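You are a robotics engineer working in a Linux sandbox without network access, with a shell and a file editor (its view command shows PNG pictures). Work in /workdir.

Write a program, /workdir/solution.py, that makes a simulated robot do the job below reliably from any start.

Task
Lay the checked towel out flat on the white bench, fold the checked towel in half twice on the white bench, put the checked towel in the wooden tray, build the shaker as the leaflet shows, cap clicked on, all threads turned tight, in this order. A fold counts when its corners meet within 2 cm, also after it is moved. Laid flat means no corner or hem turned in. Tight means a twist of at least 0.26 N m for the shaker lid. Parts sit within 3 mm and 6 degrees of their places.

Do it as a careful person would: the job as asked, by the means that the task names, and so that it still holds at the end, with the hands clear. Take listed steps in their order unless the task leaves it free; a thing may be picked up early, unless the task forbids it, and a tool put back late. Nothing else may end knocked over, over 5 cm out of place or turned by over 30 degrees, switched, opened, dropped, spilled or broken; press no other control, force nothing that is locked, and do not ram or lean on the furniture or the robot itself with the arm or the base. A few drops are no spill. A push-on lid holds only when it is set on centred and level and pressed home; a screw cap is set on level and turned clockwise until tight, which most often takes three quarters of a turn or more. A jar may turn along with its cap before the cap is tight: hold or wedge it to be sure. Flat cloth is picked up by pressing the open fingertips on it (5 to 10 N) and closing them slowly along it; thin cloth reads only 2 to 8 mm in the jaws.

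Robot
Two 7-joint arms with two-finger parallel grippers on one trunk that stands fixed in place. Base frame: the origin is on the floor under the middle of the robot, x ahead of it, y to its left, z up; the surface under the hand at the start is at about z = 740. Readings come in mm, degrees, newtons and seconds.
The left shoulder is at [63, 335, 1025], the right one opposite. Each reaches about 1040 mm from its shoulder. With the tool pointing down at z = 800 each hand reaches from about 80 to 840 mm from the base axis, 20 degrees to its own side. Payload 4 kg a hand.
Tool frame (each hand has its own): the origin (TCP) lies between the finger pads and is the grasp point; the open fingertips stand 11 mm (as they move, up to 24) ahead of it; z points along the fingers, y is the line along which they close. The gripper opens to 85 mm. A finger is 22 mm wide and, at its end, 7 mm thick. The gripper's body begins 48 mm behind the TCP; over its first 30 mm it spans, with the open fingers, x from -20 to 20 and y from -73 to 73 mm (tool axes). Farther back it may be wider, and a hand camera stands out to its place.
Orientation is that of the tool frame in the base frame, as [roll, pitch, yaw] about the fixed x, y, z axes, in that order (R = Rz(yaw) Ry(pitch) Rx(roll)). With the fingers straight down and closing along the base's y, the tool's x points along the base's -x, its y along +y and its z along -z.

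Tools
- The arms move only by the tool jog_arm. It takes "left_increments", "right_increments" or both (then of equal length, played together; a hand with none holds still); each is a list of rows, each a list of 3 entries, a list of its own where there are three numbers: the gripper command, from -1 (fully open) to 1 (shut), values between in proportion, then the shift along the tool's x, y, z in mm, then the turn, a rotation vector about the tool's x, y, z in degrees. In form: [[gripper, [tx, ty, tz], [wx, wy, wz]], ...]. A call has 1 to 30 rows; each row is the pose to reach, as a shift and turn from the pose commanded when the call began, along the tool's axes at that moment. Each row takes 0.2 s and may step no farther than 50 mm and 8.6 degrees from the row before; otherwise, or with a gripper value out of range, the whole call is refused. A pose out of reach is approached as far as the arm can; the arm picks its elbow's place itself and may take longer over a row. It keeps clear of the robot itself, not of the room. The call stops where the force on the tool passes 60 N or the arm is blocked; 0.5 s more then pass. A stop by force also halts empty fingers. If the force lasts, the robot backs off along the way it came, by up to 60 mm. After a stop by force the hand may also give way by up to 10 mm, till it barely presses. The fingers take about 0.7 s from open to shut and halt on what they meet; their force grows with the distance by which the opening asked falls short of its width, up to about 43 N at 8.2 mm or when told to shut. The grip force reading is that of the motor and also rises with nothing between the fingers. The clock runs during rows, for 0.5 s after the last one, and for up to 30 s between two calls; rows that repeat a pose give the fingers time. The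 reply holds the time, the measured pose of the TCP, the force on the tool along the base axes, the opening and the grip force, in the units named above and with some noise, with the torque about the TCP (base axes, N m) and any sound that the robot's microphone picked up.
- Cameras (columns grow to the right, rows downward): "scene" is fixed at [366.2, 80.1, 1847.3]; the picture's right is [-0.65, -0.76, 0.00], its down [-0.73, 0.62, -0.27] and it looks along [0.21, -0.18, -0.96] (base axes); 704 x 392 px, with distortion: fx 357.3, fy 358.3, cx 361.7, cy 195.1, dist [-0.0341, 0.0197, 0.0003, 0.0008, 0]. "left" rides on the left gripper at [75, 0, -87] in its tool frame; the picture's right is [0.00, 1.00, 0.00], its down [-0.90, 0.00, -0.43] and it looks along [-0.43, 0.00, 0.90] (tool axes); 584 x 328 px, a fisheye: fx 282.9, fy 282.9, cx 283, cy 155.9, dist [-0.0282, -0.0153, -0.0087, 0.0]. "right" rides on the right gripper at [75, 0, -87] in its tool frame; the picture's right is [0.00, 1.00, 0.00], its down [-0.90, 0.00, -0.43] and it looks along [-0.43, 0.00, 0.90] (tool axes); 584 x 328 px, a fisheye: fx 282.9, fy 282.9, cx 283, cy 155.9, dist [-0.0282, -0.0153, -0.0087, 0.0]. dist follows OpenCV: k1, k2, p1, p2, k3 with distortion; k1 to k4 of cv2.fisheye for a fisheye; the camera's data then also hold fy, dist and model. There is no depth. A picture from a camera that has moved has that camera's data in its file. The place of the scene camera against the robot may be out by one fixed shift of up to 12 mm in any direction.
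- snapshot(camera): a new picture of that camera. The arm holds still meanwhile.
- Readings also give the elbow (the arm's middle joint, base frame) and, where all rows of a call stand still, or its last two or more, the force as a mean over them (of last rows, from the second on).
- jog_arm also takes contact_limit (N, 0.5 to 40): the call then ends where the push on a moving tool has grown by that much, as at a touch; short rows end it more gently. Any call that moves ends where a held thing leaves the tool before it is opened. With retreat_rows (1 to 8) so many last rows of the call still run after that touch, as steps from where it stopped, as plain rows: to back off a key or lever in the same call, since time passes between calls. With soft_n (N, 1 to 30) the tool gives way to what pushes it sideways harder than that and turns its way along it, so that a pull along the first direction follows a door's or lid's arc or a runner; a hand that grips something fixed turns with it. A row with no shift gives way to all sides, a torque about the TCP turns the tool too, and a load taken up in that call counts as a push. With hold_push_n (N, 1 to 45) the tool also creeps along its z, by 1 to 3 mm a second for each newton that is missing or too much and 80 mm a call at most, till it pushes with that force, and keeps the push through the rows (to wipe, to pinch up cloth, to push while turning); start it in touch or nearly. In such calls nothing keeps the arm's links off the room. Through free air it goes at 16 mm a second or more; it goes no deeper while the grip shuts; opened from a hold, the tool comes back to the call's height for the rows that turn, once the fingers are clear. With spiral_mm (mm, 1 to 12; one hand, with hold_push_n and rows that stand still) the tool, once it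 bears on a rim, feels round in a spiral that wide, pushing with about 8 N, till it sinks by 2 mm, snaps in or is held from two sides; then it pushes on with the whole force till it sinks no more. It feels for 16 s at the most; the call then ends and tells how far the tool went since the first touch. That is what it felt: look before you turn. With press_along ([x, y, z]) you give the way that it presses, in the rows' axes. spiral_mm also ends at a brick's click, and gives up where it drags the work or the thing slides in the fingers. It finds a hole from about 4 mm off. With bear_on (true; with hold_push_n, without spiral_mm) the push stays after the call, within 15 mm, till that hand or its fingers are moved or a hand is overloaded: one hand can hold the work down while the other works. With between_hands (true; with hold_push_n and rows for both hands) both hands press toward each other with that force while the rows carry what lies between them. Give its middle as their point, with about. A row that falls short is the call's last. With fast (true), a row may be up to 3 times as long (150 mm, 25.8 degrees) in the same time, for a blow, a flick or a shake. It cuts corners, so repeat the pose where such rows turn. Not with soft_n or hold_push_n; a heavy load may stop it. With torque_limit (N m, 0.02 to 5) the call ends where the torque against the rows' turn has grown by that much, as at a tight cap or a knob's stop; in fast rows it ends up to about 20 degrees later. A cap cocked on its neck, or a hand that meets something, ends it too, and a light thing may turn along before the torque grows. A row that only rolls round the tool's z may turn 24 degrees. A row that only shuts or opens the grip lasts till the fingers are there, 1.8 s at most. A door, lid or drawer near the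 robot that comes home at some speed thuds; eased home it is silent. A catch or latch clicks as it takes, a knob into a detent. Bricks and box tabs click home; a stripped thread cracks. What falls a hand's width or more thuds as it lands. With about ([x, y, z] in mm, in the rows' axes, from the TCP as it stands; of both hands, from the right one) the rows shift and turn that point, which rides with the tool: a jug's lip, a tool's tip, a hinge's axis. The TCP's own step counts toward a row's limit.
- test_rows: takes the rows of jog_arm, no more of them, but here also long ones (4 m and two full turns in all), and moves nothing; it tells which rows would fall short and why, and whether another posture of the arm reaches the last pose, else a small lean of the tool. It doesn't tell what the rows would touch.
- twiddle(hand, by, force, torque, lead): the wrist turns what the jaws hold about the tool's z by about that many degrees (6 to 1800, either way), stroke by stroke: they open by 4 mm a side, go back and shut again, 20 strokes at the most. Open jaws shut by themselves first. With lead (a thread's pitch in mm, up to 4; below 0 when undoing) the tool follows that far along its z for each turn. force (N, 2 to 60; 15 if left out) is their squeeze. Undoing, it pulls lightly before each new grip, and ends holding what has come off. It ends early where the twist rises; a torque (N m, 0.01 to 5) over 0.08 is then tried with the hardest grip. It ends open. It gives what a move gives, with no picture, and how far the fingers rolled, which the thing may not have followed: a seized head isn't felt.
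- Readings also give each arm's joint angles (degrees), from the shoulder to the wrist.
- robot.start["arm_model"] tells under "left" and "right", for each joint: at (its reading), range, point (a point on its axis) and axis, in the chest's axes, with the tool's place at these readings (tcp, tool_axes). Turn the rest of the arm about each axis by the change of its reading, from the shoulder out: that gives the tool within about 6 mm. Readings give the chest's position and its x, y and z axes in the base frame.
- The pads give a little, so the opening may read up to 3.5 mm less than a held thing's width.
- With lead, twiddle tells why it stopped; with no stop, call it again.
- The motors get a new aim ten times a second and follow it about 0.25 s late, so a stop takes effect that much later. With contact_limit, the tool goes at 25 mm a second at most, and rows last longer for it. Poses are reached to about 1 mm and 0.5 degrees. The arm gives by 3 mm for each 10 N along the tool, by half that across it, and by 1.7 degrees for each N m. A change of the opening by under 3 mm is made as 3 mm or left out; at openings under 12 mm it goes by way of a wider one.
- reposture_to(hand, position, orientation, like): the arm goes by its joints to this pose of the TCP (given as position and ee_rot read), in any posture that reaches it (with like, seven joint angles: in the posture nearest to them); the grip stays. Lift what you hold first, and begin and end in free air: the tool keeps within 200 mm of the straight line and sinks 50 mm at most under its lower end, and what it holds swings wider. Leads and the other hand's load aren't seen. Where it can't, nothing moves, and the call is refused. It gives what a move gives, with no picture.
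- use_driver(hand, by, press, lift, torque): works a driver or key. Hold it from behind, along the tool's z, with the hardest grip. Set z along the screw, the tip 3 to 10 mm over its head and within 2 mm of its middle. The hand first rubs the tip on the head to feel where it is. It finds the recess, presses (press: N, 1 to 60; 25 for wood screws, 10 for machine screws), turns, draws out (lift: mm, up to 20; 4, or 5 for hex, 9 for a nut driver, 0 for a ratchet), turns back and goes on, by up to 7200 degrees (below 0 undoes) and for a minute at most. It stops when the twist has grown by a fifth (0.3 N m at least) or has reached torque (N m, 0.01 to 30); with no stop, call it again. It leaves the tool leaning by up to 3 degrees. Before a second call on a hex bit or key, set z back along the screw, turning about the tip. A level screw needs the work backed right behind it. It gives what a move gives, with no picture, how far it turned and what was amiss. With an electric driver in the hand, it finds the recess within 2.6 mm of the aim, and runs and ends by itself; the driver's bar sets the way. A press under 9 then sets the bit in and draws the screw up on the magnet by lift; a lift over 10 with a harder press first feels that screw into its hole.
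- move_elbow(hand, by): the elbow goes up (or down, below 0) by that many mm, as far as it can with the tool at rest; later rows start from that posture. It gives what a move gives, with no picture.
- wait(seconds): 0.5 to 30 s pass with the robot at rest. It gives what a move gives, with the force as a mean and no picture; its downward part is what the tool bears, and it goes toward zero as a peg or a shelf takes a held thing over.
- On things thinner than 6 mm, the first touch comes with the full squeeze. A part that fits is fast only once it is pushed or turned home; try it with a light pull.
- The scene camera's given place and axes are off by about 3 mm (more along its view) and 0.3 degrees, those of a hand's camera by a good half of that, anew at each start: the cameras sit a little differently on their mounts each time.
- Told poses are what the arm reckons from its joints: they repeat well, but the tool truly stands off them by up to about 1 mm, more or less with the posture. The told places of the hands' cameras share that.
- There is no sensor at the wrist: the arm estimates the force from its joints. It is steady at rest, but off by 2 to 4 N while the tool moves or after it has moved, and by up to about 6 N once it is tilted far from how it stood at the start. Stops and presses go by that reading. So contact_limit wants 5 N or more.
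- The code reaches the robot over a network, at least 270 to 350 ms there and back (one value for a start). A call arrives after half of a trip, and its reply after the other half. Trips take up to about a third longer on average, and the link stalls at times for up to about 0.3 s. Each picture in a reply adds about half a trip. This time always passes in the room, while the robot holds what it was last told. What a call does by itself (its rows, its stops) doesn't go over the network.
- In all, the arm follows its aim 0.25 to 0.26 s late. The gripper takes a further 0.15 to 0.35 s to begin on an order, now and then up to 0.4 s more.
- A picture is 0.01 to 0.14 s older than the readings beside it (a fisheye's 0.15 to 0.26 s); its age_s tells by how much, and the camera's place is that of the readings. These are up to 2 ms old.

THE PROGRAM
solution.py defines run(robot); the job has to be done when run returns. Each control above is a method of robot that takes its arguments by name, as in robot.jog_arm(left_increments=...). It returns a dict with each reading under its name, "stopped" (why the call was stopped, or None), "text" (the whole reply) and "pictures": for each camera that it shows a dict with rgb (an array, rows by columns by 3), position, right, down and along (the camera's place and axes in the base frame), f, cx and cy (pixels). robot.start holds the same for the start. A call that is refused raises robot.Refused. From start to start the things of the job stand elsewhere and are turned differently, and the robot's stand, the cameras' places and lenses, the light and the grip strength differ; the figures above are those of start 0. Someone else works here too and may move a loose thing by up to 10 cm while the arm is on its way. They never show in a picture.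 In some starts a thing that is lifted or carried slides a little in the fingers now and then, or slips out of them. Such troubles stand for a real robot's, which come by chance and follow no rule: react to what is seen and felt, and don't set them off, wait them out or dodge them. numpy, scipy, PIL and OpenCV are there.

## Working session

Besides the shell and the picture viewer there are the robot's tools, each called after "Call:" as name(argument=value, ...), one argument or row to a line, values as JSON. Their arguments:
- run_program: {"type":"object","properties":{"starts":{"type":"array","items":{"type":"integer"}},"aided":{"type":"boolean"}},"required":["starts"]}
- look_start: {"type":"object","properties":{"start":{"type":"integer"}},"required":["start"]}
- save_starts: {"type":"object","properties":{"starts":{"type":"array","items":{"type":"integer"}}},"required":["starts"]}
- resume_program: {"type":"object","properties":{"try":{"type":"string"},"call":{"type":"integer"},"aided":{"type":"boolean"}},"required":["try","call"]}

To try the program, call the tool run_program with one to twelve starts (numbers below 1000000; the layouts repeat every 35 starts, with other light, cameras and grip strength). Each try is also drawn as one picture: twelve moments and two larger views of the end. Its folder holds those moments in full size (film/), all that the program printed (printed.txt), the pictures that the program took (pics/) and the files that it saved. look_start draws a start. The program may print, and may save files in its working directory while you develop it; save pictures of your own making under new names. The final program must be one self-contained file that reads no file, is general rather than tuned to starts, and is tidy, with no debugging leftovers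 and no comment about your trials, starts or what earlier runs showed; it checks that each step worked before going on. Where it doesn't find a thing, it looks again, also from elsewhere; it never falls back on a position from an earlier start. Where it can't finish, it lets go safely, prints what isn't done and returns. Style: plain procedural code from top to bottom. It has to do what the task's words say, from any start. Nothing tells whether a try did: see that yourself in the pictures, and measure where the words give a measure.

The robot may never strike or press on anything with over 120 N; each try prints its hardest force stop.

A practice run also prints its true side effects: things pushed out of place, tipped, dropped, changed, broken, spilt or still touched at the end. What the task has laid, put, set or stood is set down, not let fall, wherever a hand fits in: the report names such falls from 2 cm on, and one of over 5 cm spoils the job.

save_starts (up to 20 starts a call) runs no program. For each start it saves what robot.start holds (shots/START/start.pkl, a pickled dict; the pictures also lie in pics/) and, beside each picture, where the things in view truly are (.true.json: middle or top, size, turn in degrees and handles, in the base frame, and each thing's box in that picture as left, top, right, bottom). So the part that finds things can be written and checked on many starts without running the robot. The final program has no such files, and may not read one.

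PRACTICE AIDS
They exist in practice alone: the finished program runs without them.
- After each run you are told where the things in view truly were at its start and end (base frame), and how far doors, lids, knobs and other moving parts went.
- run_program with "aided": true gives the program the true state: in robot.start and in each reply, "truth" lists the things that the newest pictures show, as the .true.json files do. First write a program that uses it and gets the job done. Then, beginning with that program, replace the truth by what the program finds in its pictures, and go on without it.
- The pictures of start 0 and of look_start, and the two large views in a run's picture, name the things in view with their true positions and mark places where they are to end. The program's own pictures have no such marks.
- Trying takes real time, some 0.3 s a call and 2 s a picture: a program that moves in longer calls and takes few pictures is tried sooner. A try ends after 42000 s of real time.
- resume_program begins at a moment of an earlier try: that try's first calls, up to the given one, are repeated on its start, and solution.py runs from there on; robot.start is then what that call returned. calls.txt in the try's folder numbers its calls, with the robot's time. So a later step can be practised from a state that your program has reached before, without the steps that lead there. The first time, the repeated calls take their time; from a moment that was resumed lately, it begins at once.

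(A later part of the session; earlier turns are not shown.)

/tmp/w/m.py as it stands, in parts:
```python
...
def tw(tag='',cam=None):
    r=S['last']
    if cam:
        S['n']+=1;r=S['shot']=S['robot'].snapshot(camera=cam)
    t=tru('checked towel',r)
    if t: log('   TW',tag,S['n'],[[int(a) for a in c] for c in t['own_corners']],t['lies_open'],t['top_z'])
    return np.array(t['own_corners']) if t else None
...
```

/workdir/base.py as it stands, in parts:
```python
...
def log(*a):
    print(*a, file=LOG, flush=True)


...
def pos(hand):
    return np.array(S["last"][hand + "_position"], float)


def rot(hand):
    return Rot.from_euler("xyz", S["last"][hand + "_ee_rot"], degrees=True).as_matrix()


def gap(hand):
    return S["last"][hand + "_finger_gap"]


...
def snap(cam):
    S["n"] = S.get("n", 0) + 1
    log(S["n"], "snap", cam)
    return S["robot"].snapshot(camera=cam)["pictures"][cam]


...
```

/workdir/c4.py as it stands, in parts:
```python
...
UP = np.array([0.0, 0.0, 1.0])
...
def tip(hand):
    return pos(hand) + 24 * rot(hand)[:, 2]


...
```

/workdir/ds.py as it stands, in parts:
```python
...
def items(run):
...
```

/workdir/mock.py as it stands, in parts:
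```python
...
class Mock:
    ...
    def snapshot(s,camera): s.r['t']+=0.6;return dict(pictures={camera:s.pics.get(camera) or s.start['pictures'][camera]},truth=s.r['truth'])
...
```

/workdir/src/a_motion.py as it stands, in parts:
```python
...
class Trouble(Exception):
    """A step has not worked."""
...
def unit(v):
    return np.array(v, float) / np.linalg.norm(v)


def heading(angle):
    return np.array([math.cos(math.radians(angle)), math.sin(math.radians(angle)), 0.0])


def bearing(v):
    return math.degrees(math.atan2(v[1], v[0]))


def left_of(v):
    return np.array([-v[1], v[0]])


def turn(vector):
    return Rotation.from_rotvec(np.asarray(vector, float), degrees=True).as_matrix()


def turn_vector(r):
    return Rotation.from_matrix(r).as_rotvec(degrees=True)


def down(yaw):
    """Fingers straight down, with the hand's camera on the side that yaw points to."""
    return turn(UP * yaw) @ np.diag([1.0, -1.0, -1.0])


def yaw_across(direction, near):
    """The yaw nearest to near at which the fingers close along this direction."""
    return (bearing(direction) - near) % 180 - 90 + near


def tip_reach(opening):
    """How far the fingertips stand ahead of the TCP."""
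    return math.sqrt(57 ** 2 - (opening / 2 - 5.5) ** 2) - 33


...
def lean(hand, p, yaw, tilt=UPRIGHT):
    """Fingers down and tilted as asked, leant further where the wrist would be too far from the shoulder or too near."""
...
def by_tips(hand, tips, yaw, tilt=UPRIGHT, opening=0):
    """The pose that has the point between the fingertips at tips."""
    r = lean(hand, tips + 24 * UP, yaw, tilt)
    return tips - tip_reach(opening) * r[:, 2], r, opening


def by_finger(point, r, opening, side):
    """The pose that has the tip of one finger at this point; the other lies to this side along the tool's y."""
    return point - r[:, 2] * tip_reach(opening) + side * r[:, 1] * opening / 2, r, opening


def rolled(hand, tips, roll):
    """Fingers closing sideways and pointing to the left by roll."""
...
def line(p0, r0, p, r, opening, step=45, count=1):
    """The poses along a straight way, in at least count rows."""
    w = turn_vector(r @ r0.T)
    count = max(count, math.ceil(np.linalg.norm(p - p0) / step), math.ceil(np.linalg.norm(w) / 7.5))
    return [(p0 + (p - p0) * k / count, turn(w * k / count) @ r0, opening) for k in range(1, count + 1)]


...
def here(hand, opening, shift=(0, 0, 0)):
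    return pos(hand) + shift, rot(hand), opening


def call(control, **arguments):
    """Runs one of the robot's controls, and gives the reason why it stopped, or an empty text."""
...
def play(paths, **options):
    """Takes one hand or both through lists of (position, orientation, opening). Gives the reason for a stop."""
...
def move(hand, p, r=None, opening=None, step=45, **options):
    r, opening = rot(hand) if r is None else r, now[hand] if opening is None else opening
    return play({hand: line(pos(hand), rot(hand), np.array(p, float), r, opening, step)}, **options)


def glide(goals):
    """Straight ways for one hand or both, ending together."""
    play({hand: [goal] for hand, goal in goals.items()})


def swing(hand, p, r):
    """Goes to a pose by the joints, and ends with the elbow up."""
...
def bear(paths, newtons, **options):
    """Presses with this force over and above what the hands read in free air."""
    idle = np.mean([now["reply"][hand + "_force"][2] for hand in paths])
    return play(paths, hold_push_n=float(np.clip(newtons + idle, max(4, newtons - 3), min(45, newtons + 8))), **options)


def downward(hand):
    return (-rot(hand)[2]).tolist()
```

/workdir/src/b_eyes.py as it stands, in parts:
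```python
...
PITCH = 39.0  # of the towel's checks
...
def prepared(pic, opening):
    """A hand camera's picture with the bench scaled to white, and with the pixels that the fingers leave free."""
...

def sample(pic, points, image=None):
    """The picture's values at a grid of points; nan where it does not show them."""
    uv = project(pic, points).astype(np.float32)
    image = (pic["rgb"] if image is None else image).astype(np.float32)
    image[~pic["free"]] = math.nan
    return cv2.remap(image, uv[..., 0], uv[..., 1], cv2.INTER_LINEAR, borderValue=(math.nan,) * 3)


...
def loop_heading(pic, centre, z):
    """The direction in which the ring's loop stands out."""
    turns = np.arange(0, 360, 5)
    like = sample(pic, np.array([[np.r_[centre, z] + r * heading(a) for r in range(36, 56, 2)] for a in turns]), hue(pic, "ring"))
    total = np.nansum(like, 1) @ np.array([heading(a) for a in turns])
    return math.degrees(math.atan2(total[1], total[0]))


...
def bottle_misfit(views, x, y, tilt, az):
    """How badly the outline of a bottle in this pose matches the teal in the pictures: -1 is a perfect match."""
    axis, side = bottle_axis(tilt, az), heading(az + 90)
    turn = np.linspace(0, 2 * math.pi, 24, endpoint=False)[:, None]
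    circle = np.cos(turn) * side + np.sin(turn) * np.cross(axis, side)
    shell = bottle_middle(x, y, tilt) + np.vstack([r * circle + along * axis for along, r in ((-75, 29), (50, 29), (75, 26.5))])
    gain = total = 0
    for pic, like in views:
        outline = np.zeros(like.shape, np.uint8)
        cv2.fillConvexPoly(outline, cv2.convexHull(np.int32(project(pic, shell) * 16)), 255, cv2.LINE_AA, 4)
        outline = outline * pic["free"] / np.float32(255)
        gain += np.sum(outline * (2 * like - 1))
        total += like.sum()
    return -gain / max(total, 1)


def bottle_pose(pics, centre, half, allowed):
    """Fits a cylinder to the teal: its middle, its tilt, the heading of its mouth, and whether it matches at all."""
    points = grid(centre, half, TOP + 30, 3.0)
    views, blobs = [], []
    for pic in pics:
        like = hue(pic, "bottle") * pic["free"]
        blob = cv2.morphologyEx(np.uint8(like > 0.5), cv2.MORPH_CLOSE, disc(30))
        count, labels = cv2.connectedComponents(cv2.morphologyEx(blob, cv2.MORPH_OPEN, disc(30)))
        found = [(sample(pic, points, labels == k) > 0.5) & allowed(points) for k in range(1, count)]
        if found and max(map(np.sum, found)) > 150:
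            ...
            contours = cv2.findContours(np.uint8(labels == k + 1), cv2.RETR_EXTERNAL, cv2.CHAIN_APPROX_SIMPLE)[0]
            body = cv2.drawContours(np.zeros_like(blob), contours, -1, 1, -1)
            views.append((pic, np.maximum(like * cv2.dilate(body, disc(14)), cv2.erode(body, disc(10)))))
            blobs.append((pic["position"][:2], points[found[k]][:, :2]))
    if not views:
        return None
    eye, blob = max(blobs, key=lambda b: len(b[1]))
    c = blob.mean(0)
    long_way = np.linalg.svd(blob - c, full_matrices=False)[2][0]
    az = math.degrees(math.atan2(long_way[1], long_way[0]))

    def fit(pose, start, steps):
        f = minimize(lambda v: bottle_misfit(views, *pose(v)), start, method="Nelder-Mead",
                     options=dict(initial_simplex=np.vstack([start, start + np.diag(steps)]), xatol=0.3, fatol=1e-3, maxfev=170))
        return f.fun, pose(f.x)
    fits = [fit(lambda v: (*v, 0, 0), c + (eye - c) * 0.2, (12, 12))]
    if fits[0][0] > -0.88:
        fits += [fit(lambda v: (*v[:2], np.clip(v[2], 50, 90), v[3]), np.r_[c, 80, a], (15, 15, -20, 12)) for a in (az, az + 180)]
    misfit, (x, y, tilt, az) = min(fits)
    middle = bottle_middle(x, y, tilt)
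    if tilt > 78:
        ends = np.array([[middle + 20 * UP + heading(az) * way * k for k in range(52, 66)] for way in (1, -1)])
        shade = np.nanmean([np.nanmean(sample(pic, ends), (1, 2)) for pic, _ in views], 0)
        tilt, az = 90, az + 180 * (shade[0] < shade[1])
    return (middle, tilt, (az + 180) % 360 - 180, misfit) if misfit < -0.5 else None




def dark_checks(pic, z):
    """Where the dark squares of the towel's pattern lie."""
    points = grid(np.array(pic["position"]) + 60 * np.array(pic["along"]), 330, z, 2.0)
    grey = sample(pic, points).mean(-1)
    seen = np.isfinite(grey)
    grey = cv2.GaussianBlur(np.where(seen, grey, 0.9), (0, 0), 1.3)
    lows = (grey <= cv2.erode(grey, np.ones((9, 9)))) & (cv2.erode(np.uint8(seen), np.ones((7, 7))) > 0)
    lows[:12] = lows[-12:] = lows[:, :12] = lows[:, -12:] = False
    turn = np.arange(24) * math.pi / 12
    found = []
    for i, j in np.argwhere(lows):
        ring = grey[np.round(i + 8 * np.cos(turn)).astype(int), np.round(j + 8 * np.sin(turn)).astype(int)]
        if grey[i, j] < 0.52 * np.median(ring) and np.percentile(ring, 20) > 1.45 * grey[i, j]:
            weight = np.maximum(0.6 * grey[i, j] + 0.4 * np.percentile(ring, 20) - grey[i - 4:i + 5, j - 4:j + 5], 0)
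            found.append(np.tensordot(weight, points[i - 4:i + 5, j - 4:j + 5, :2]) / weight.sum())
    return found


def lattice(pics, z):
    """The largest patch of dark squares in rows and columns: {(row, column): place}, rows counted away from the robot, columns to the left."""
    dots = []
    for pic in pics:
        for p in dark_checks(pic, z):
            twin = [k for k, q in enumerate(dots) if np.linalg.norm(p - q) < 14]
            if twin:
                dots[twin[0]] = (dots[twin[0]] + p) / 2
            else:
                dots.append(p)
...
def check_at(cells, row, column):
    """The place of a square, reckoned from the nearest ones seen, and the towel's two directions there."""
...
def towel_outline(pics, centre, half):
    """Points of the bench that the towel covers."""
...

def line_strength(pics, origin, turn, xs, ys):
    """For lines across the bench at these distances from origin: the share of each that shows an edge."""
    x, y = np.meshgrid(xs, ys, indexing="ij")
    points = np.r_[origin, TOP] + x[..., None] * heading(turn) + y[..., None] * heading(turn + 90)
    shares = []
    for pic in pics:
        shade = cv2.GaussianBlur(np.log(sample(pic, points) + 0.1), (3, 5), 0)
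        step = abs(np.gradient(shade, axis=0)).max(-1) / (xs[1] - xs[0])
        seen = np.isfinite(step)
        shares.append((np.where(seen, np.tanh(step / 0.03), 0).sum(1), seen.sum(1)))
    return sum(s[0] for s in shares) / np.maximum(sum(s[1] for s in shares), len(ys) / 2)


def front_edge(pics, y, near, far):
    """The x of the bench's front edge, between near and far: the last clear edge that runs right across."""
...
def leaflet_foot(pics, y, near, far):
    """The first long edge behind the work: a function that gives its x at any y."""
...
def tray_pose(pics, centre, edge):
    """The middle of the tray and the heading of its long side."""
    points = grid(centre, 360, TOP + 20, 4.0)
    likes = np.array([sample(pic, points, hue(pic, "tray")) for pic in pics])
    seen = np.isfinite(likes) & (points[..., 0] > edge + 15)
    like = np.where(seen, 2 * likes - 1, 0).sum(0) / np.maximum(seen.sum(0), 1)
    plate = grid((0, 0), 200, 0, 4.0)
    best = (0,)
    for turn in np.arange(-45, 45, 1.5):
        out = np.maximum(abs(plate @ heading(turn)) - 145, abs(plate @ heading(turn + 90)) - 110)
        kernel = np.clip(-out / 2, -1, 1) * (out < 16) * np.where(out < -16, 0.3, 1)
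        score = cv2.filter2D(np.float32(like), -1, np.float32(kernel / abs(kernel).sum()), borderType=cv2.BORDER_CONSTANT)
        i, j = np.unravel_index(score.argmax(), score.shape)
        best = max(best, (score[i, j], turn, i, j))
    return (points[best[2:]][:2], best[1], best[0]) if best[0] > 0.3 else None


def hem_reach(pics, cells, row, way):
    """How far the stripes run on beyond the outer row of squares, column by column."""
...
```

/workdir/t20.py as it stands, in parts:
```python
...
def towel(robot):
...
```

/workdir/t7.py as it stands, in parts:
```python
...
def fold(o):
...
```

```bash
cd /workdir/src && python3 - <<'EOF'
s=open('b_eyes.py').read()
s=s.replace('''    turn = np.linspace(0, 2 * math.pi, 24, endpoint=False)[:, None]
    circle = np.cos(turn) * side + np.sin(turn) * np.cross(axis, side)''','''    angles = np.linspace(0, 2 * math.pi, 24, endpoint=False)[:, None]
    circle = np.cos(angles) * side + np.sin(angles) * np.cross(axis, side)''')
s=s.replace('turn = np.arange(24) * math.pi / 12','angles = np.arange(24) * math.pi / 12').replace('np.cos(turn)','np.cos(angles)').replace('np.sin(turn)','np.sin(angles)')
s=s.replace('origin, turn, xs','origin, angle, xs').replace('heading(turn)','heading(angle)').replace('heading(turn + 90)','heading(angle + 90)').replace('for turn in np.arange(-45','for angle in np.arange(-45').replace('(score[i, j], turn, i, j)','(score[i, j], angle, i, j)')
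s=s.replace('''    total = np.nansum(like, 1) @ np.array([heading(a) for a in turns])
    return math.degrees(math.atan2(total[1], total[0]))''','''    return bearing(np.nansum(like, 1) @ np.array([heading(a) for a in turns]))''')
s=s.replace('''    long_way = np.linalg.svd(blob - c, full_matrices=False)[2][0]
    az = math.degrees(math.atan2(long_way[1], long_way[0]))''','''    az = bearing(np.linalg.svd(blob - c, full_matrices=False)[2][0])''')
s=s.replace('(middle, tilt, (az + 180) % 360 - 180, misfit) if','(middle, tilt, (az + 180) % 360 - 180) if').replace('its tilt, the heading of its mouth, and whether it matches at all.','its tilt and the heading of its mouth.')
s=s.replace('(points[best[2:]][:2], best[1], best[0]) if','(points[best[2:]][:2], best[1]) if')
s=s.replace('rows counted away from the robot, columns to the left','rows counted from the far one, columns from the right')
s=s.replace('''def sample(pic, points, image=None):''','''def snap(hand):
    reply = now["robot"].snapshot(camera=hand)
    log_snap(hand, reply)  #dev
    return prepared(reply["pictures"][hand], gap(hand))


def sample(pic, points, image=None):''')
s+='''

def end_check(pic, guess, along, across):
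    """The square near guess that lies farthest along and across."""
    dots = [p for p in dark_checks(pic, TOP + 4) if np.linalg.norm(p - guess) < 125]
    paired = [p for p in dots if np.linalg.norm(p - guess) < 75
              and any(abs(np.linalg.norm(p - q) - PITCH) < 6 and (p - q) @ along > 30 for q in dots)]
    return max(paired, key=lambda p: p @ (along + across), default=None)
'''
open('b_eyes.py','w').write(s)
EOF
cat > c_towel.py <<'EOF'


# ---------------------------------------------------------------- holding cloth

def clamp(hands):
    """Shuts the fingers with their full force, which they only reach once they are off the bench."""
    play({hand: [here(hand, 6), here(hand, 6, 3 * UP), here(hand, 0, 3 * UP), here(hand, 0, 3 * UP)] for hand in hands})
    for _ in range(3):
        weak = [hand for hand in hands if now["reply"][hand + "_finger_force"] < 19]
        if weak:
            play({hand: [here(hand, gap(hand) + 4, UP), here(hand, 0, UP), here(hand, 0, UP)] for hand in weak})


def pinch(spots, opening):
    """Presses the open fingertips on the cloth at {hand: (place, yaw)} and closes them along it."""
    aim.update({hand: (yaw, UPRIGHT) for hand, (place, yaw) in spots.items()})
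    glide({hand: by_tips(hand, np.r_[place, TOP + 60], yaw, opening=opening) for hand, (place, yaw) in spots.items()})
    for opening in (opening, opening + 6, opening + 12):
        goals = {hand: by_tips(hand, np.r_[place, TOP + 8], yaw, opening=opening) for hand, (place, yaw) in spots.items()}
        play({hand: line(pos(hand), rot(hand), *goal, step=99, count=3) + [goal] * 2 for hand, goal in goals.items()})
        closing = [opening] * 3 + list(np.linspace(opening, 13, (opening - 8) // 5))
        bear({hand: [here(hand, g, rot(hand)[:, 2] * (tip_reach(opening) - tip_reach(g))) for g in closing] for hand in spots}, 7)
        clamp(list(spots))
        spots = {hand: spots[hand] for hand in spots if gap(hand) < 0.5}
        if not spots:
            return
        play({hand: [here(hand, opening + 6)] * 2 for hand in spots})
    raise Trouble("the fingers did not catch the towel")


def sweep(goals, count, power=1.0, yaws=None, tilt=None):
    """Carries pinched cloth to {hand: fingertips}. With a power over 1 it goes across early and up or down late."""
    paths = {}
    for hand, goal in goals.items():
        start, (yaw0, tilt0) = tip(hand), aim[hand]
        aim[hand] = yaw1, tilt1 = yaws[hand] if yaws else yaw0, tilt0 if tilt is None else tilt
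        offset = turn_vector(rot(hand) @ by_tips(hand, start, yaw0, tilt0)[1].T)
        paths[hand] = []
        for s in np.arange(1, count + 1) / count:
            tips = start + (goal - start) * [1 - (1 - s) ** power, 1 - (1 - s) ** power, s]
            r = by_tips(hand, tips, yaw0 + (yaw1 - yaw0) * s, np.multiply(tilt0, 1 - s) + np.multiply(tilt1, s))[1]
            r = turn(offset * (1 - s)) @ r
            paths[hand].append((tips - 24 * r[:, 2], r, 0))
    play(paths)
    check_held(goals)


def check_held(hands):
    if any(gap(hand) < 0.4 for hand in hands):
        raise Trouble("the towel slipped out of the fingers")


def let_go(hands, opening, rise=80):
    play({hand: [here(hand, opening)] * 3 + line(pos(hand), rot(hand), *here(hand, opening, (UP - rot(hand)[:, 2]) * rise / 2), count=5)
          for hand in hands})


def scoop(hand, place, inward, opening, bite):
    """Takes the cloth by an edge that lies on the bench: one finger slides in under it while the other draws it out."""
    def pose(g, lead=0):
        tilt = np.cross(np.r_[inward, 0], UP) * min(10, math.degrees(math.asin(2 / (g + 7))))
        p, r, _ = by_tips(hand, np.r_[place + inward * (bite - g / 2), TOP + 9], yaw_across(inward, 0), tilt, g)
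        return p, r, max(13, g - lead)
    first = pose(opening)
    move(hand, first[0] + 50 * UP, first[1], opening)
    play({hand: line(pos(hand), rot(hand), *first, count=3) + [first] * 2})
    closing = [pose(g, 5) for g in np.linspace(opening, 13, (opening - 8) // 5)]
    bear({hand: [first] * 3 + closing}, 7, press_along=downward(hand))
    clamp([hand])
    log("    >> scoop", gap(hand))  #dev
    return 1.2 < gap(hand) < 6


def grip_overhang(hand, place, inward, r, opening, way, bite):
    """Takes a hem that hangs over the bench's edge by its two faces. The lower fingertip follows way: (inward, z)."""
    side = np.sign(r[:2, 1] @ inward)
    drift = (r[:2, 2] - inward * (r[:2, 2] @ inward)) / -r[2, 2]

    def pose(s, z, g=opening):
        return by_finger(np.r_[place + inward * s + drift * (TOP + 8 - z), z], r, g, side)
    entry = pose(*way[0])
    move(hand, pose(way[0][0], TOP + 50)[0], r, opening)
    move(hand, pose(way[0][0], TOP + 8)[0])
    if move(hand, entry[0], step=5, contact_limit=10):
        raise Trouble("there is no room for the fingers beside the bench")
    play({hand: line(pos(hand), rot(hand), *pose(*way[1]), count=3) + [pose(*point) for point in way[2:] + way[-1:]]})
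    tw("under", hand)  #dev
    last, z = way[-1]
    closing = [pose(last + (bite - last) * s, z, opening + (13 - opening) * s) for s in (0.2, 0.4, 0.6, 0.8, 1, 1)]
    play({hand: closing + [pose(bite, z, 0)] * 3})
    if now["reply"][hand + "_finger_force"] < 19:
        clamp([hand])
    log("    >> overhang", gap(hand))  #dev
    check_held([hand])


def slide_off(hand, way):
    """Opens a little, with the lower finger kept still, and draws the fingers out sideways."""
    tips, r = tip(hand), rot(hand)
    return [by_finger(tips + [way * s, 0, 0], r, 13, -1) for s in (0, 0, *range(0, 50, 5))]


def smooth(hand, place, inward):
    """Strokes the top layer out to this place with the shut fingertips, and presses it down there."""
    def pose(s, z):
        tips = np.r_[place + inward * s, z]
        r = rolled(hand, tips, 5)
        return tips - 24 * r[:, 2], r, 0
    stroke = [pose(40, TOP + z) for z in (65, 65, 40, 20)] + [pose(s, TOP + 14) for s in range(40, -1, -8)]
    play({hand: [here(hand, now[hand], 30 * UP)] + stroke})
    bear({hand: [here(hand, 0)] * 4}, 9, press_along=downward(hand))
    play({hand: [here(hand, 0, z * UP) for z in (5, 15, 50)]})


# ---------------------------------------------------------------- the towel

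LONG, WIDE = 452.0, 314.0
OVER = 8  #dev
PULLS = (60, 28)  #dev
LEAN = 40  #dev
GRIP_AT = 78  #dev


def look_pose(hand, centre):
    """A pose beside centre from which the hand's camera looks straight down."""
    side = 1 if hand == "left" else -1
    return np.r_[centre + [0, side * 165], TOP + 260], turn([-25 * side, 0, 0]) @ down(-90 * side), 85


def look_down(centre):
    goals = {hand: look_pose(hand, np.array(centre, float)) for hand in HANDS}
    for hand in reversed(HANDS):
        if np.linalg.norm(turn_vector(goals[hand][1] @ rot(hand).T)) > 50:
            swing(hand, *goals[hand][:2])
    glide(goals)
    return [snap(hand) for hand in HANDS]


def find_scene():
    """Finds the towel, the bench's front edge, the foot of the leaflet and the tray."""
    first = [prepared(now["robot"].start["pictures"][hand], 85) for hand in HANDS]
    if now["reply"]["right_joint angles"][1] < 0 or now["reply"]["right_elbow"][1] < -450:
        call("move_elbow", hand="right", by=120)
    swing("left", [430, 200, 1080], down(-120))
    first.append(snap("left"))
    outline = towel_outline(first, (550, -100), 450)
    centres = [(520, -100), (520, 80), (520, -250)]
    if outline is not None:
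        centres.insert(0, outline.mean(0))
    for _ in range(6):
        centre = centres.pop(0)
        mark("start")  #dev
        pics = look_down(centre)
        outline = towel_outline(pics, centre, 330)
        if outline is not None and np.linalg.norm(outline.mean(0) - centre) < 25:
            break
        if outline is not None:
            centres.insert(0, outline.mean(0))
        if not centres:
            raise Trouble("the towel was not found")
    if outline is None:
        raise Trouble("the towel was not found")
    middle, near = outline.mean(0), outline[:, 0].min()
    edge = front_edge(pics, middle[1], near - 150, near + 25) or front_edge(look_down(centre - [80, 0]), middle[1], near - 220, near + 25)
    if edge is None:
        raise Trouble("the bench's edge was not found")
    scene.update(middle=middle, outline=outline, edge=edge, foot=leaflet_foot(pics, middle[1], edge + 385, edge + 560))
    scene["tray"] = tray_pose(first + pics, middle + [30, 320], edge) or look_at_tray(middle + [30, 320])
    log("    >> scene", middle.round(), round(edge, 1), [round(scene["foot"](middle[1] + y)) for y in (-156, 156)], scene["tray"])  #dev
    return pics


def look_at_tray(guess):
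    for shift in ((60, 0), (20, 120), (160, 40), (-40, 0)):
        p = np.r_[guess + shift, TOP + 270]
        swing("left", p, lean("left", p, 0))
        tray = tray_pose([snap("left")], guess, scene["edge"])
        if tray:
            log("    >> tray", tray)  #dev
            return tray
    raise Trouble("the tray was not found")


def tray_rim(near, far):
    """The y of the tray's rightmost point between these distances from the bench's edge."""
    centre, angle = scene["tray"]
    corners = [centre + (a * heading(angle) + b * heading(angle + 90))[:2] for a, b in ((-145, 110), (-145, -110), (145, -110), (145, 110))]
    rim = np.vstack([np.linspace(a, b, 40) for a, b in zip(corners, corners[1:])])
    return rim[(rim[:, 0] > scene["edge"] + near) & (rim[:, 0] < scene["edge"] + far), 1].min(initial=1000)


def abreast(y, x, z):
    """Both hands side by side about y, as far apart as they hold the towel."""
    half = min(WIDE - 26, np.linalg.norm(tip("left") - tip("right"))) / 2
    return {"left": np.array([x, y + half, z]), "right": np.array([x, y - half, z])}


def pinch_row(cells, row, left, right, opening):
    """Pinches the towel with both hands, at these offsets (away, to the left) from the two outer squares of a row."""
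    a, b = check_at(cells, row, 7)[0], check_at(cells, row, 0)[0]
    across = unit(a - b)
    axes = np.array([-left_of(across), across])
    pinch({"left": (a + left @ axes, yaw_across(axes[0], -90)), "right": (b + right @ axes, yaw_across(axes[0], 90))}, opening)


def shake_out(outline):
    """Lifts the crumpled towel by two points on its far side, so that its flaps fall open, and lays it down again."""
    x, y = outline.mean(0)
    pinch({"left": (np.array([x + 36, outline[:, 1].max() - 39]), -90), "right": (np.array([x + 73, y - 149]), 90)}, 50)
    left, right = y + 131, y - 145
    sweep({"left": np.array([x + 3, left, TOP + 290]), "right": np.array([x + 3, right, TOP + 325])}, 12)
    sweep({"left": np.array([x + 163, left, TOP + 270]), "right": np.array([x + 163, right, TOP + 305])}, 7)
    sweep({"left": np.array([x - 92, left, TOP + 35]), "right": np.array([x - 127, right, TOP + 60])}, 14, 1.35)
    let_go(HANDS, 45)


def untuck(cells):
    """Lifts the far part of the towel and lays it down toward the robot, which draws a hem out from under it."""
    pinch_row(cells, 3, (0, -13), (0, -13), 50)
    x, y, _ = (tip("left") + tip("right")) / 2
    sweep(abreast(y, x + 20, TOP + 200), 10)
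    sweep(abreast(y, x + 70, TOP + 185), 4)
    sweep(abreast(y, x - 70, TOP + 20), 12, 1.2)
    let_go(HANDS, 45)


def drape(cells, y):
    """Hangs the towel by its far hem in front of the bench, and draws it up over the edge."""
    edge = scene["edge"]
    far = min(scene["foot"](y - WIDE / 2) + 2, scene["foot"](y + WIDE / 2) + 2, edge + LONG + 13)
    pinch_row(cells, 0, (14, -7), (14, -20), 46)
    held = abreast(y, 0, 0)
    to = lambda x, z: {hand: held[hand] + [x, 0, z] for hand in HANDS}
    sweep(to(edge - 25, TOP + 445), 22, 0.8, {"left": -90, "right": 90})
    sweep(to(edge - 20, TOP + 260), 6)
    sweep(to(far - 32, TOP + 25), 22)
    sweep(to(far - 32, TOP + 8), 2)
    play({hand: [here(hand, 14, (x, 0, 0)) for x in (0, 0, 5.5, 11, 16.5, 22)]
          + [here(hand, 30, (22 - 17 * s, 0, 70 * s)) for s in (0.25, 0.5, 0.75, 1)] for hand in HANDS})


def row_counts(cells, rows):
    return np.array([sum((row, column) in cells for column in range(8)) for row in range(rows)])


def lay_flat():
    y = min(scene["middle"][1], tray_rim(-50, LONG + 13) - WIDE / 2 - 11)
    centre = np.array([scene["middle"][0], y])
    shake_out(scene["outline"])
    draped = False
    for _ in range(6):
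        mark("flat" if draped else "l1")  #dev
        pics = look_down(centre - [0 if draped else 17, 0])
        cells = lattice(pics, TOP + 2.5)
        counts = row_counts(cells, 10)
        log("    >> rows", counts, hem_reach(pics, cells, 0, 1) if cells else "")  #dev
        if counts[:4].sum() < 24:
            outline = towel_outline(pics, centre, 330)
            if outline is None:
                raise Trouble("the towel was lost from sight")
            shake_out(outline)
            draped = False
        elif (hem_reach(pics, cells, 0, 1) <= 16).sum() >= 4:
            untuck(cells)
            draped = False
        elif draped and counts.min() >= 7 and counts.sum() >= 78:
            scene["cells"] = cells
            return
        else:
            drape(cells, y)
            draped = True
    raise Trouble("the towel would not lie flat")


def fold_across():
    """Lifts the towel by its middle line, so that it hangs doubled, and draws it on to the bench with its hems overhanging."""
    edge = scene["edge"]
    y = min(scene["middle"][1] + 12, tray_rim(-50, 240) - 171, tray_rim(160, 230) - 193)
    pinch_row(scene["cells"], 5, (4, -13), (5, 16), 44)
    span, skew = np.linalg.norm(tip("left") - tip("right")), 10
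    left = y + WIDE / 2 - 18
    to = lambda x, z: {"left": np.array([x, left, z]), "right": np.array([x, left - span, z])}
    sweep(to(tip("left")[0], TOP + 250), 10, yaws={"left": -90, "right": 90})
    sweep(to(edge - 40, TOP + 250), 9)
    sweep(to(edge - 20, TOP + 160), 4)
    goals, slant = to(edge + 184, TOP + 12), math.degrees(skew / span)
    goals["right"][0] += skew
    sweep(goals, 18, yaws={"left": slant - 90, "right": slant + 90}, tilt=(0, 20, 0))
    let_go(HANDS, 30)
    for shift in (165, 130):
        mark("f1")  #dev
        scene["cells"] = lattice(look_down((max(edge + shift, 235 + shift), y)), TOP + 6)
        counts = row_counts(scene["cells"], 8)
        log("    >> rows", counts)  #dev
        if counts[1:5].sum() >= 26 and counts[6:].sum() <= 3:
            return
    raise Trouble("the first fold is not even")


def carry(goals, rolls, count):
    """Carries the flap to {hand: fingertips}, while the hands roll to {hand: roll}."""
    paths = {}
    for hand, goal in goals.items():
        start, roll = tip(hand), now[hand + " roll"]
        offset = turn_vector(rot(hand) @ rolled(hand, start, roll).T)
        paths[hand] = []
        for s in np.arange(1, count + 1) / count:
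            tips = start + (goal - start) * s
            r = turn(offset * (1 - s)) @ rolled(hand, tips, roll + (rolls[hand] - roll) * s)
            paths[hand].append((tips - 24 * r[:, 2], r, 0))
        now[hand + " roll"] = rolls[hand]
    play(paths)
    check_held(goals)


def take_left_side(cells):
    """The left hand takes the two overhanging corners, and the right hand the left end of the first fold."""
    edge, ahead, leftward = scene["edge"], np.array([1.0, 0]), np.array([0, 1.0])
    square, away, across = check_at(cells, 5, 7)
    corner = np.array([edge - 16, (square - 22 * away + 7 * across)[1]])
    move("right", pos("right") + [0, -20, 0])
    above = np.r_[corner + 20, TOP + 120]
    swing("left", above, rolled("left", above, -28))
    way = [(-16, TOP - 39), (12, TOP - 36), (12, TOP - 20), (14, TOP - 5), (19, TOP + 7)]
    grip_overhang("left", corner, -leftward, rolled("left", np.r_[corner, TOP], -28), 70, way, 26)
    tw("c shut", "left")  #dev
    square = check_at(cells, 0, 7)[0]
    above = np.r_[square + [0, -145], TOP + 190]
    swing("right", above, lean("right", above, 0))
    for attempt in range(4):
        above = np.r_[square + [0, -15], TOP + 110]
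        move("right", above, lean("right", above, 0), 50)
        seen = end_check(snap("right"), square, ahead, leftward)
        log("    >> rod end moved", None if seen is None else (seen - square).round())  #dev
        if seen is not None and np.linalg.norm(seen - square) < 50:
            square = seen
        if scoop("right", square - 9 * away + (5 + 2 * attempt) * across, -across, 44 + 4 * attempt, 12 + 3 * attempt):
            return
        let_go(["right"], 44, 40)
    raise Trouble("the fingers did not catch the end of the fold")


def slid_by(pics, corner, along):
    """How far the lower half has slid to the left at its near and its far end, going by its outer squares."""
    dots = np.array([p for pic in pics for p in dark_checks(pic, TOP + 4)]).reshape(-1, 2) - corner
    ahead, off = dots @ along, dots @ left_of(along) - 32
    outer = (off > -24) & (off < 7) & (ahead > 5) & (ahead < 240)
    halves = [off[outer & half] for half in (ahead < 120, ahead >= 120)]
    log("    >> outer", [h.round() for h in halves])  #dev
    return [np.median(half if len(half) else off[outer]) if outer.any() else 0 for half in halves]


def fold_along():
    """Turns the left half over on to the right one like a page, and aims it at where the lower corners are seen."""
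    square, away, across = check_at(scene["cells"], 5, 0)
    near = square - 22 * away - 32 * across
    take_left_side(scene["cells"])
    span = np.linalg.norm((tip("right") - tip("left"))[:2]) + 2
    now.update({"left roll": -28, "right roll": 0})

    def flap(x, y, z, far_y, left_roll, right_roll, count):
        far = np.array([x + math.sqrt(span ** 2 - (far_y - y) ** 2), far_y, TOP + z + 3])
        carry({"left": np.array([x, y, TOP + z]), "right": far}, {"left": left_roll, "right": right_roll}, count)
    x, y = scene["edge"] + 35, tip("left")[1] - 8
    rest = max(min(tray_rim(-50, 240) - 212, scene["middle"][1] - 28), near[1] + 30)
    flap(x, y, 45, (y + tip("right")[1]) / 2, -20, -10, 6)
    flap(x, rest + 255, 76, rest + 252, -10, -5, 8)
    flap(x, rest + 182, 126, rest + 179, 0, 0, 6)
    mark("f2 top")  #dev
    ahead, leftward = np.array([1.0, 0]), np.array([0, 1.0])
    near = end_check(snap("left"), np.array([x + 12, rest + 36]), -ahead, -leftward)
    far = end_check(snap("right"), np.array([x + 200, rest + 20]), ahead, -leftward)
    log("    >> base", near, far)  #dev
    if near is None and far is None:
        raise Trouble("the towel's lower half was not seen")
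    near, far = far - [203, -20] if near is None else near, near + [203, -20] if far is None else far
    along = unit(far - near)
    near, far = near - 25 * along - 32 * left_of(along), far + 3 * along - 32 * left_of(along)

    def approach(short, z, roll, count):
        along = unit(far - near)
        x, y = near + 13 * along + (26 - OVER) * left_of(along)
        flap(x, y + short, z, (far + (24 - OVER) * left_of(along))[1] + short, roll, roll * 8 / 7, count)
    approach(140, 122, 0, 2)
    for short, z, roll, count in ((PULLS[0], 38, 26, 9), (PULLS[1], 21, 31, 4)):
        log("    >> corners", near.round(), far.round())  #dev
        approach(short, z, roll, count)
        mark("f2 pull")  #dev
        slid = slid_by([snap(hand) for hand in HANDS], near, unit(far - near))
        near, far = near + leftward * slid[0], far + leftward * slid[1]
    log("    >> corners", near.round(), far.round())  #dev
    approach(0, 12, 35, 5)
    tw("f2 laid", "left")  #dev
    play({"left": slide_off("left", -1), "right": slide_off("right", 1)})
    tw("f2 open", "left")  #dev
    along = unit(far - near)
    across = left_of(along)
    move("right", pos("right") + [25, 0, 50])
    smooth("left", near + 22 * along + 16 * across, across)
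    above = np.r_[max(near[0] + 80, 380), near[1] + 300, TOP + 220]
    move("left", above, lean("left", above, 0), 85)
    smooth("right", far - 25 * along + 14 * across, across)
    scene["packet"] = look_at_packet("right", (near + far) / 2 + across * WIDE / 4, 0, TOP + 9)


def look_at_packet(hand, guess, yaw, z):
    """The middle of the twice-folded towel and the direction of its long side, from the squares of its top layer."""
    for shift, height in ((-20, 190), (20, 230), (-50, 230)):
        p = np.r_[guess + shift * heading(yaw)[:2], TOP + height]
        move(hand, p, lean(hand, p, yaw), 85)
        mark("packet")  #dev
        cells = lattice([snap(hand)], z)
        if cells:
            rows, columns = np.array(list(cells)).max(0)
            middle, along, across = check_at(cells, rows / 2, 0)
            middle = middle + across * (WIDE / 4 - 5)
            log("    >> packet", rows, columns, len(cells), middle.round(), round(bearing(along)), "off", round((middle - guess) @ across))  #dev
            if 3 <= rows <= 5 and columns <= 4:
                return middle, along
    raise Trouble("the folded towel does not look right")


def put_in_tray():
    """Slides the packet a little over the bench's edge, takes all its layers there, and lays it down in the tray."""
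    edge, (middle, along) = scene["edge"], scene["packet"]
    centre, angle = scene["tray"] = look_at_tray(scene["tray"][0])
    x, y = middle + along * LONG / 4
    stop = min(x + 14, edge + 210)
    push = [(x + 32, 60), (x + 32, 25), (x + 32, 8), (x + 32, 2), (x + 32, 2)] + [(s, 2) for s in np.linspace(x + 32, stop, 12)]
    play({"right": [by_tips("right", np.array([s, y, TOP + z]), 0, opening=70) for s, z in push + push[-1:]]})
    tw("t pushed", "right")  #dev
    hem = np.array([edge - 27, y - WIDE / 4 + GRIP_AT])
    slope = LEAN if edge > 300 else 35
    r = turn([0, -slope, 0]) @ down(-90)
    swing("left", np.r_[hem + [30, 130], TOP + 170], r)
    way = [(-9, TOP - 33), (19, TOP - 32), (19, TOP - 18), (19, TOP - 5), (22, TOP + 7)]
    grip_overhang("left", hem, np.array([1.0, 0]), r, 78 if slope < 40 else 72, way, 27)
    tw("t pinched", "left")  #dev
    play({"right": [here("right", 70, shift) for shift in ((6, 0, 8), (8, 0, 50), (40, -200, 190))]})
    aim["left"] = (-90, (0, -slope, 0))
    sweep({"left": np.r_[tip("left")[:2] + [170, 0], TOP + 265]}, 14, 0.8, tilt=UPRIGHT)
    along = heading(angle)[:2]
    centre = centre + left_of(along) * (GRIP_AT - WIDE / 4)
    sweep({"left": np.r_[centre + 112 * along, TOP + 265]}, 14, yaws={"left": angle - 90})
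    tw("t hang", "left")  #dev
    sweep({"left": np.r_[centre + 112 * along, TOP + 235]}, 3)
    sweep({"left": np.r_[centre - 86 * along, TOP + 15]}, 18, 1.3, tilt=np.r_[left_of(along), 0] * -30)
    tw("t laid", "left")  #dev
    tips, r = tip("left"), rot("left")
    side = np.sign(r[:2, 1] @ along)
    retreat = [(6, 0, 13), (6, 0, 13), (10, 0, 20), (10, 0, 26), (10, 0, 26)] + [(10 + 4 * k, 7 * k, 26) for k in range(1, 9)]
    play({"left": [by_finger(tips + np.r_[-along * back, z], r, opening, side) for back, z, opening in retreat]})
    middle, along = look_at_packet("left", scene["tray"][0], -90, TOP + 14)
    if np.linalg.norm(middle - scene["tray"][0]) > 45:
        raise Trouble("the towel does not lie well inside the tray")
EOF
```

```text
(no output)
```

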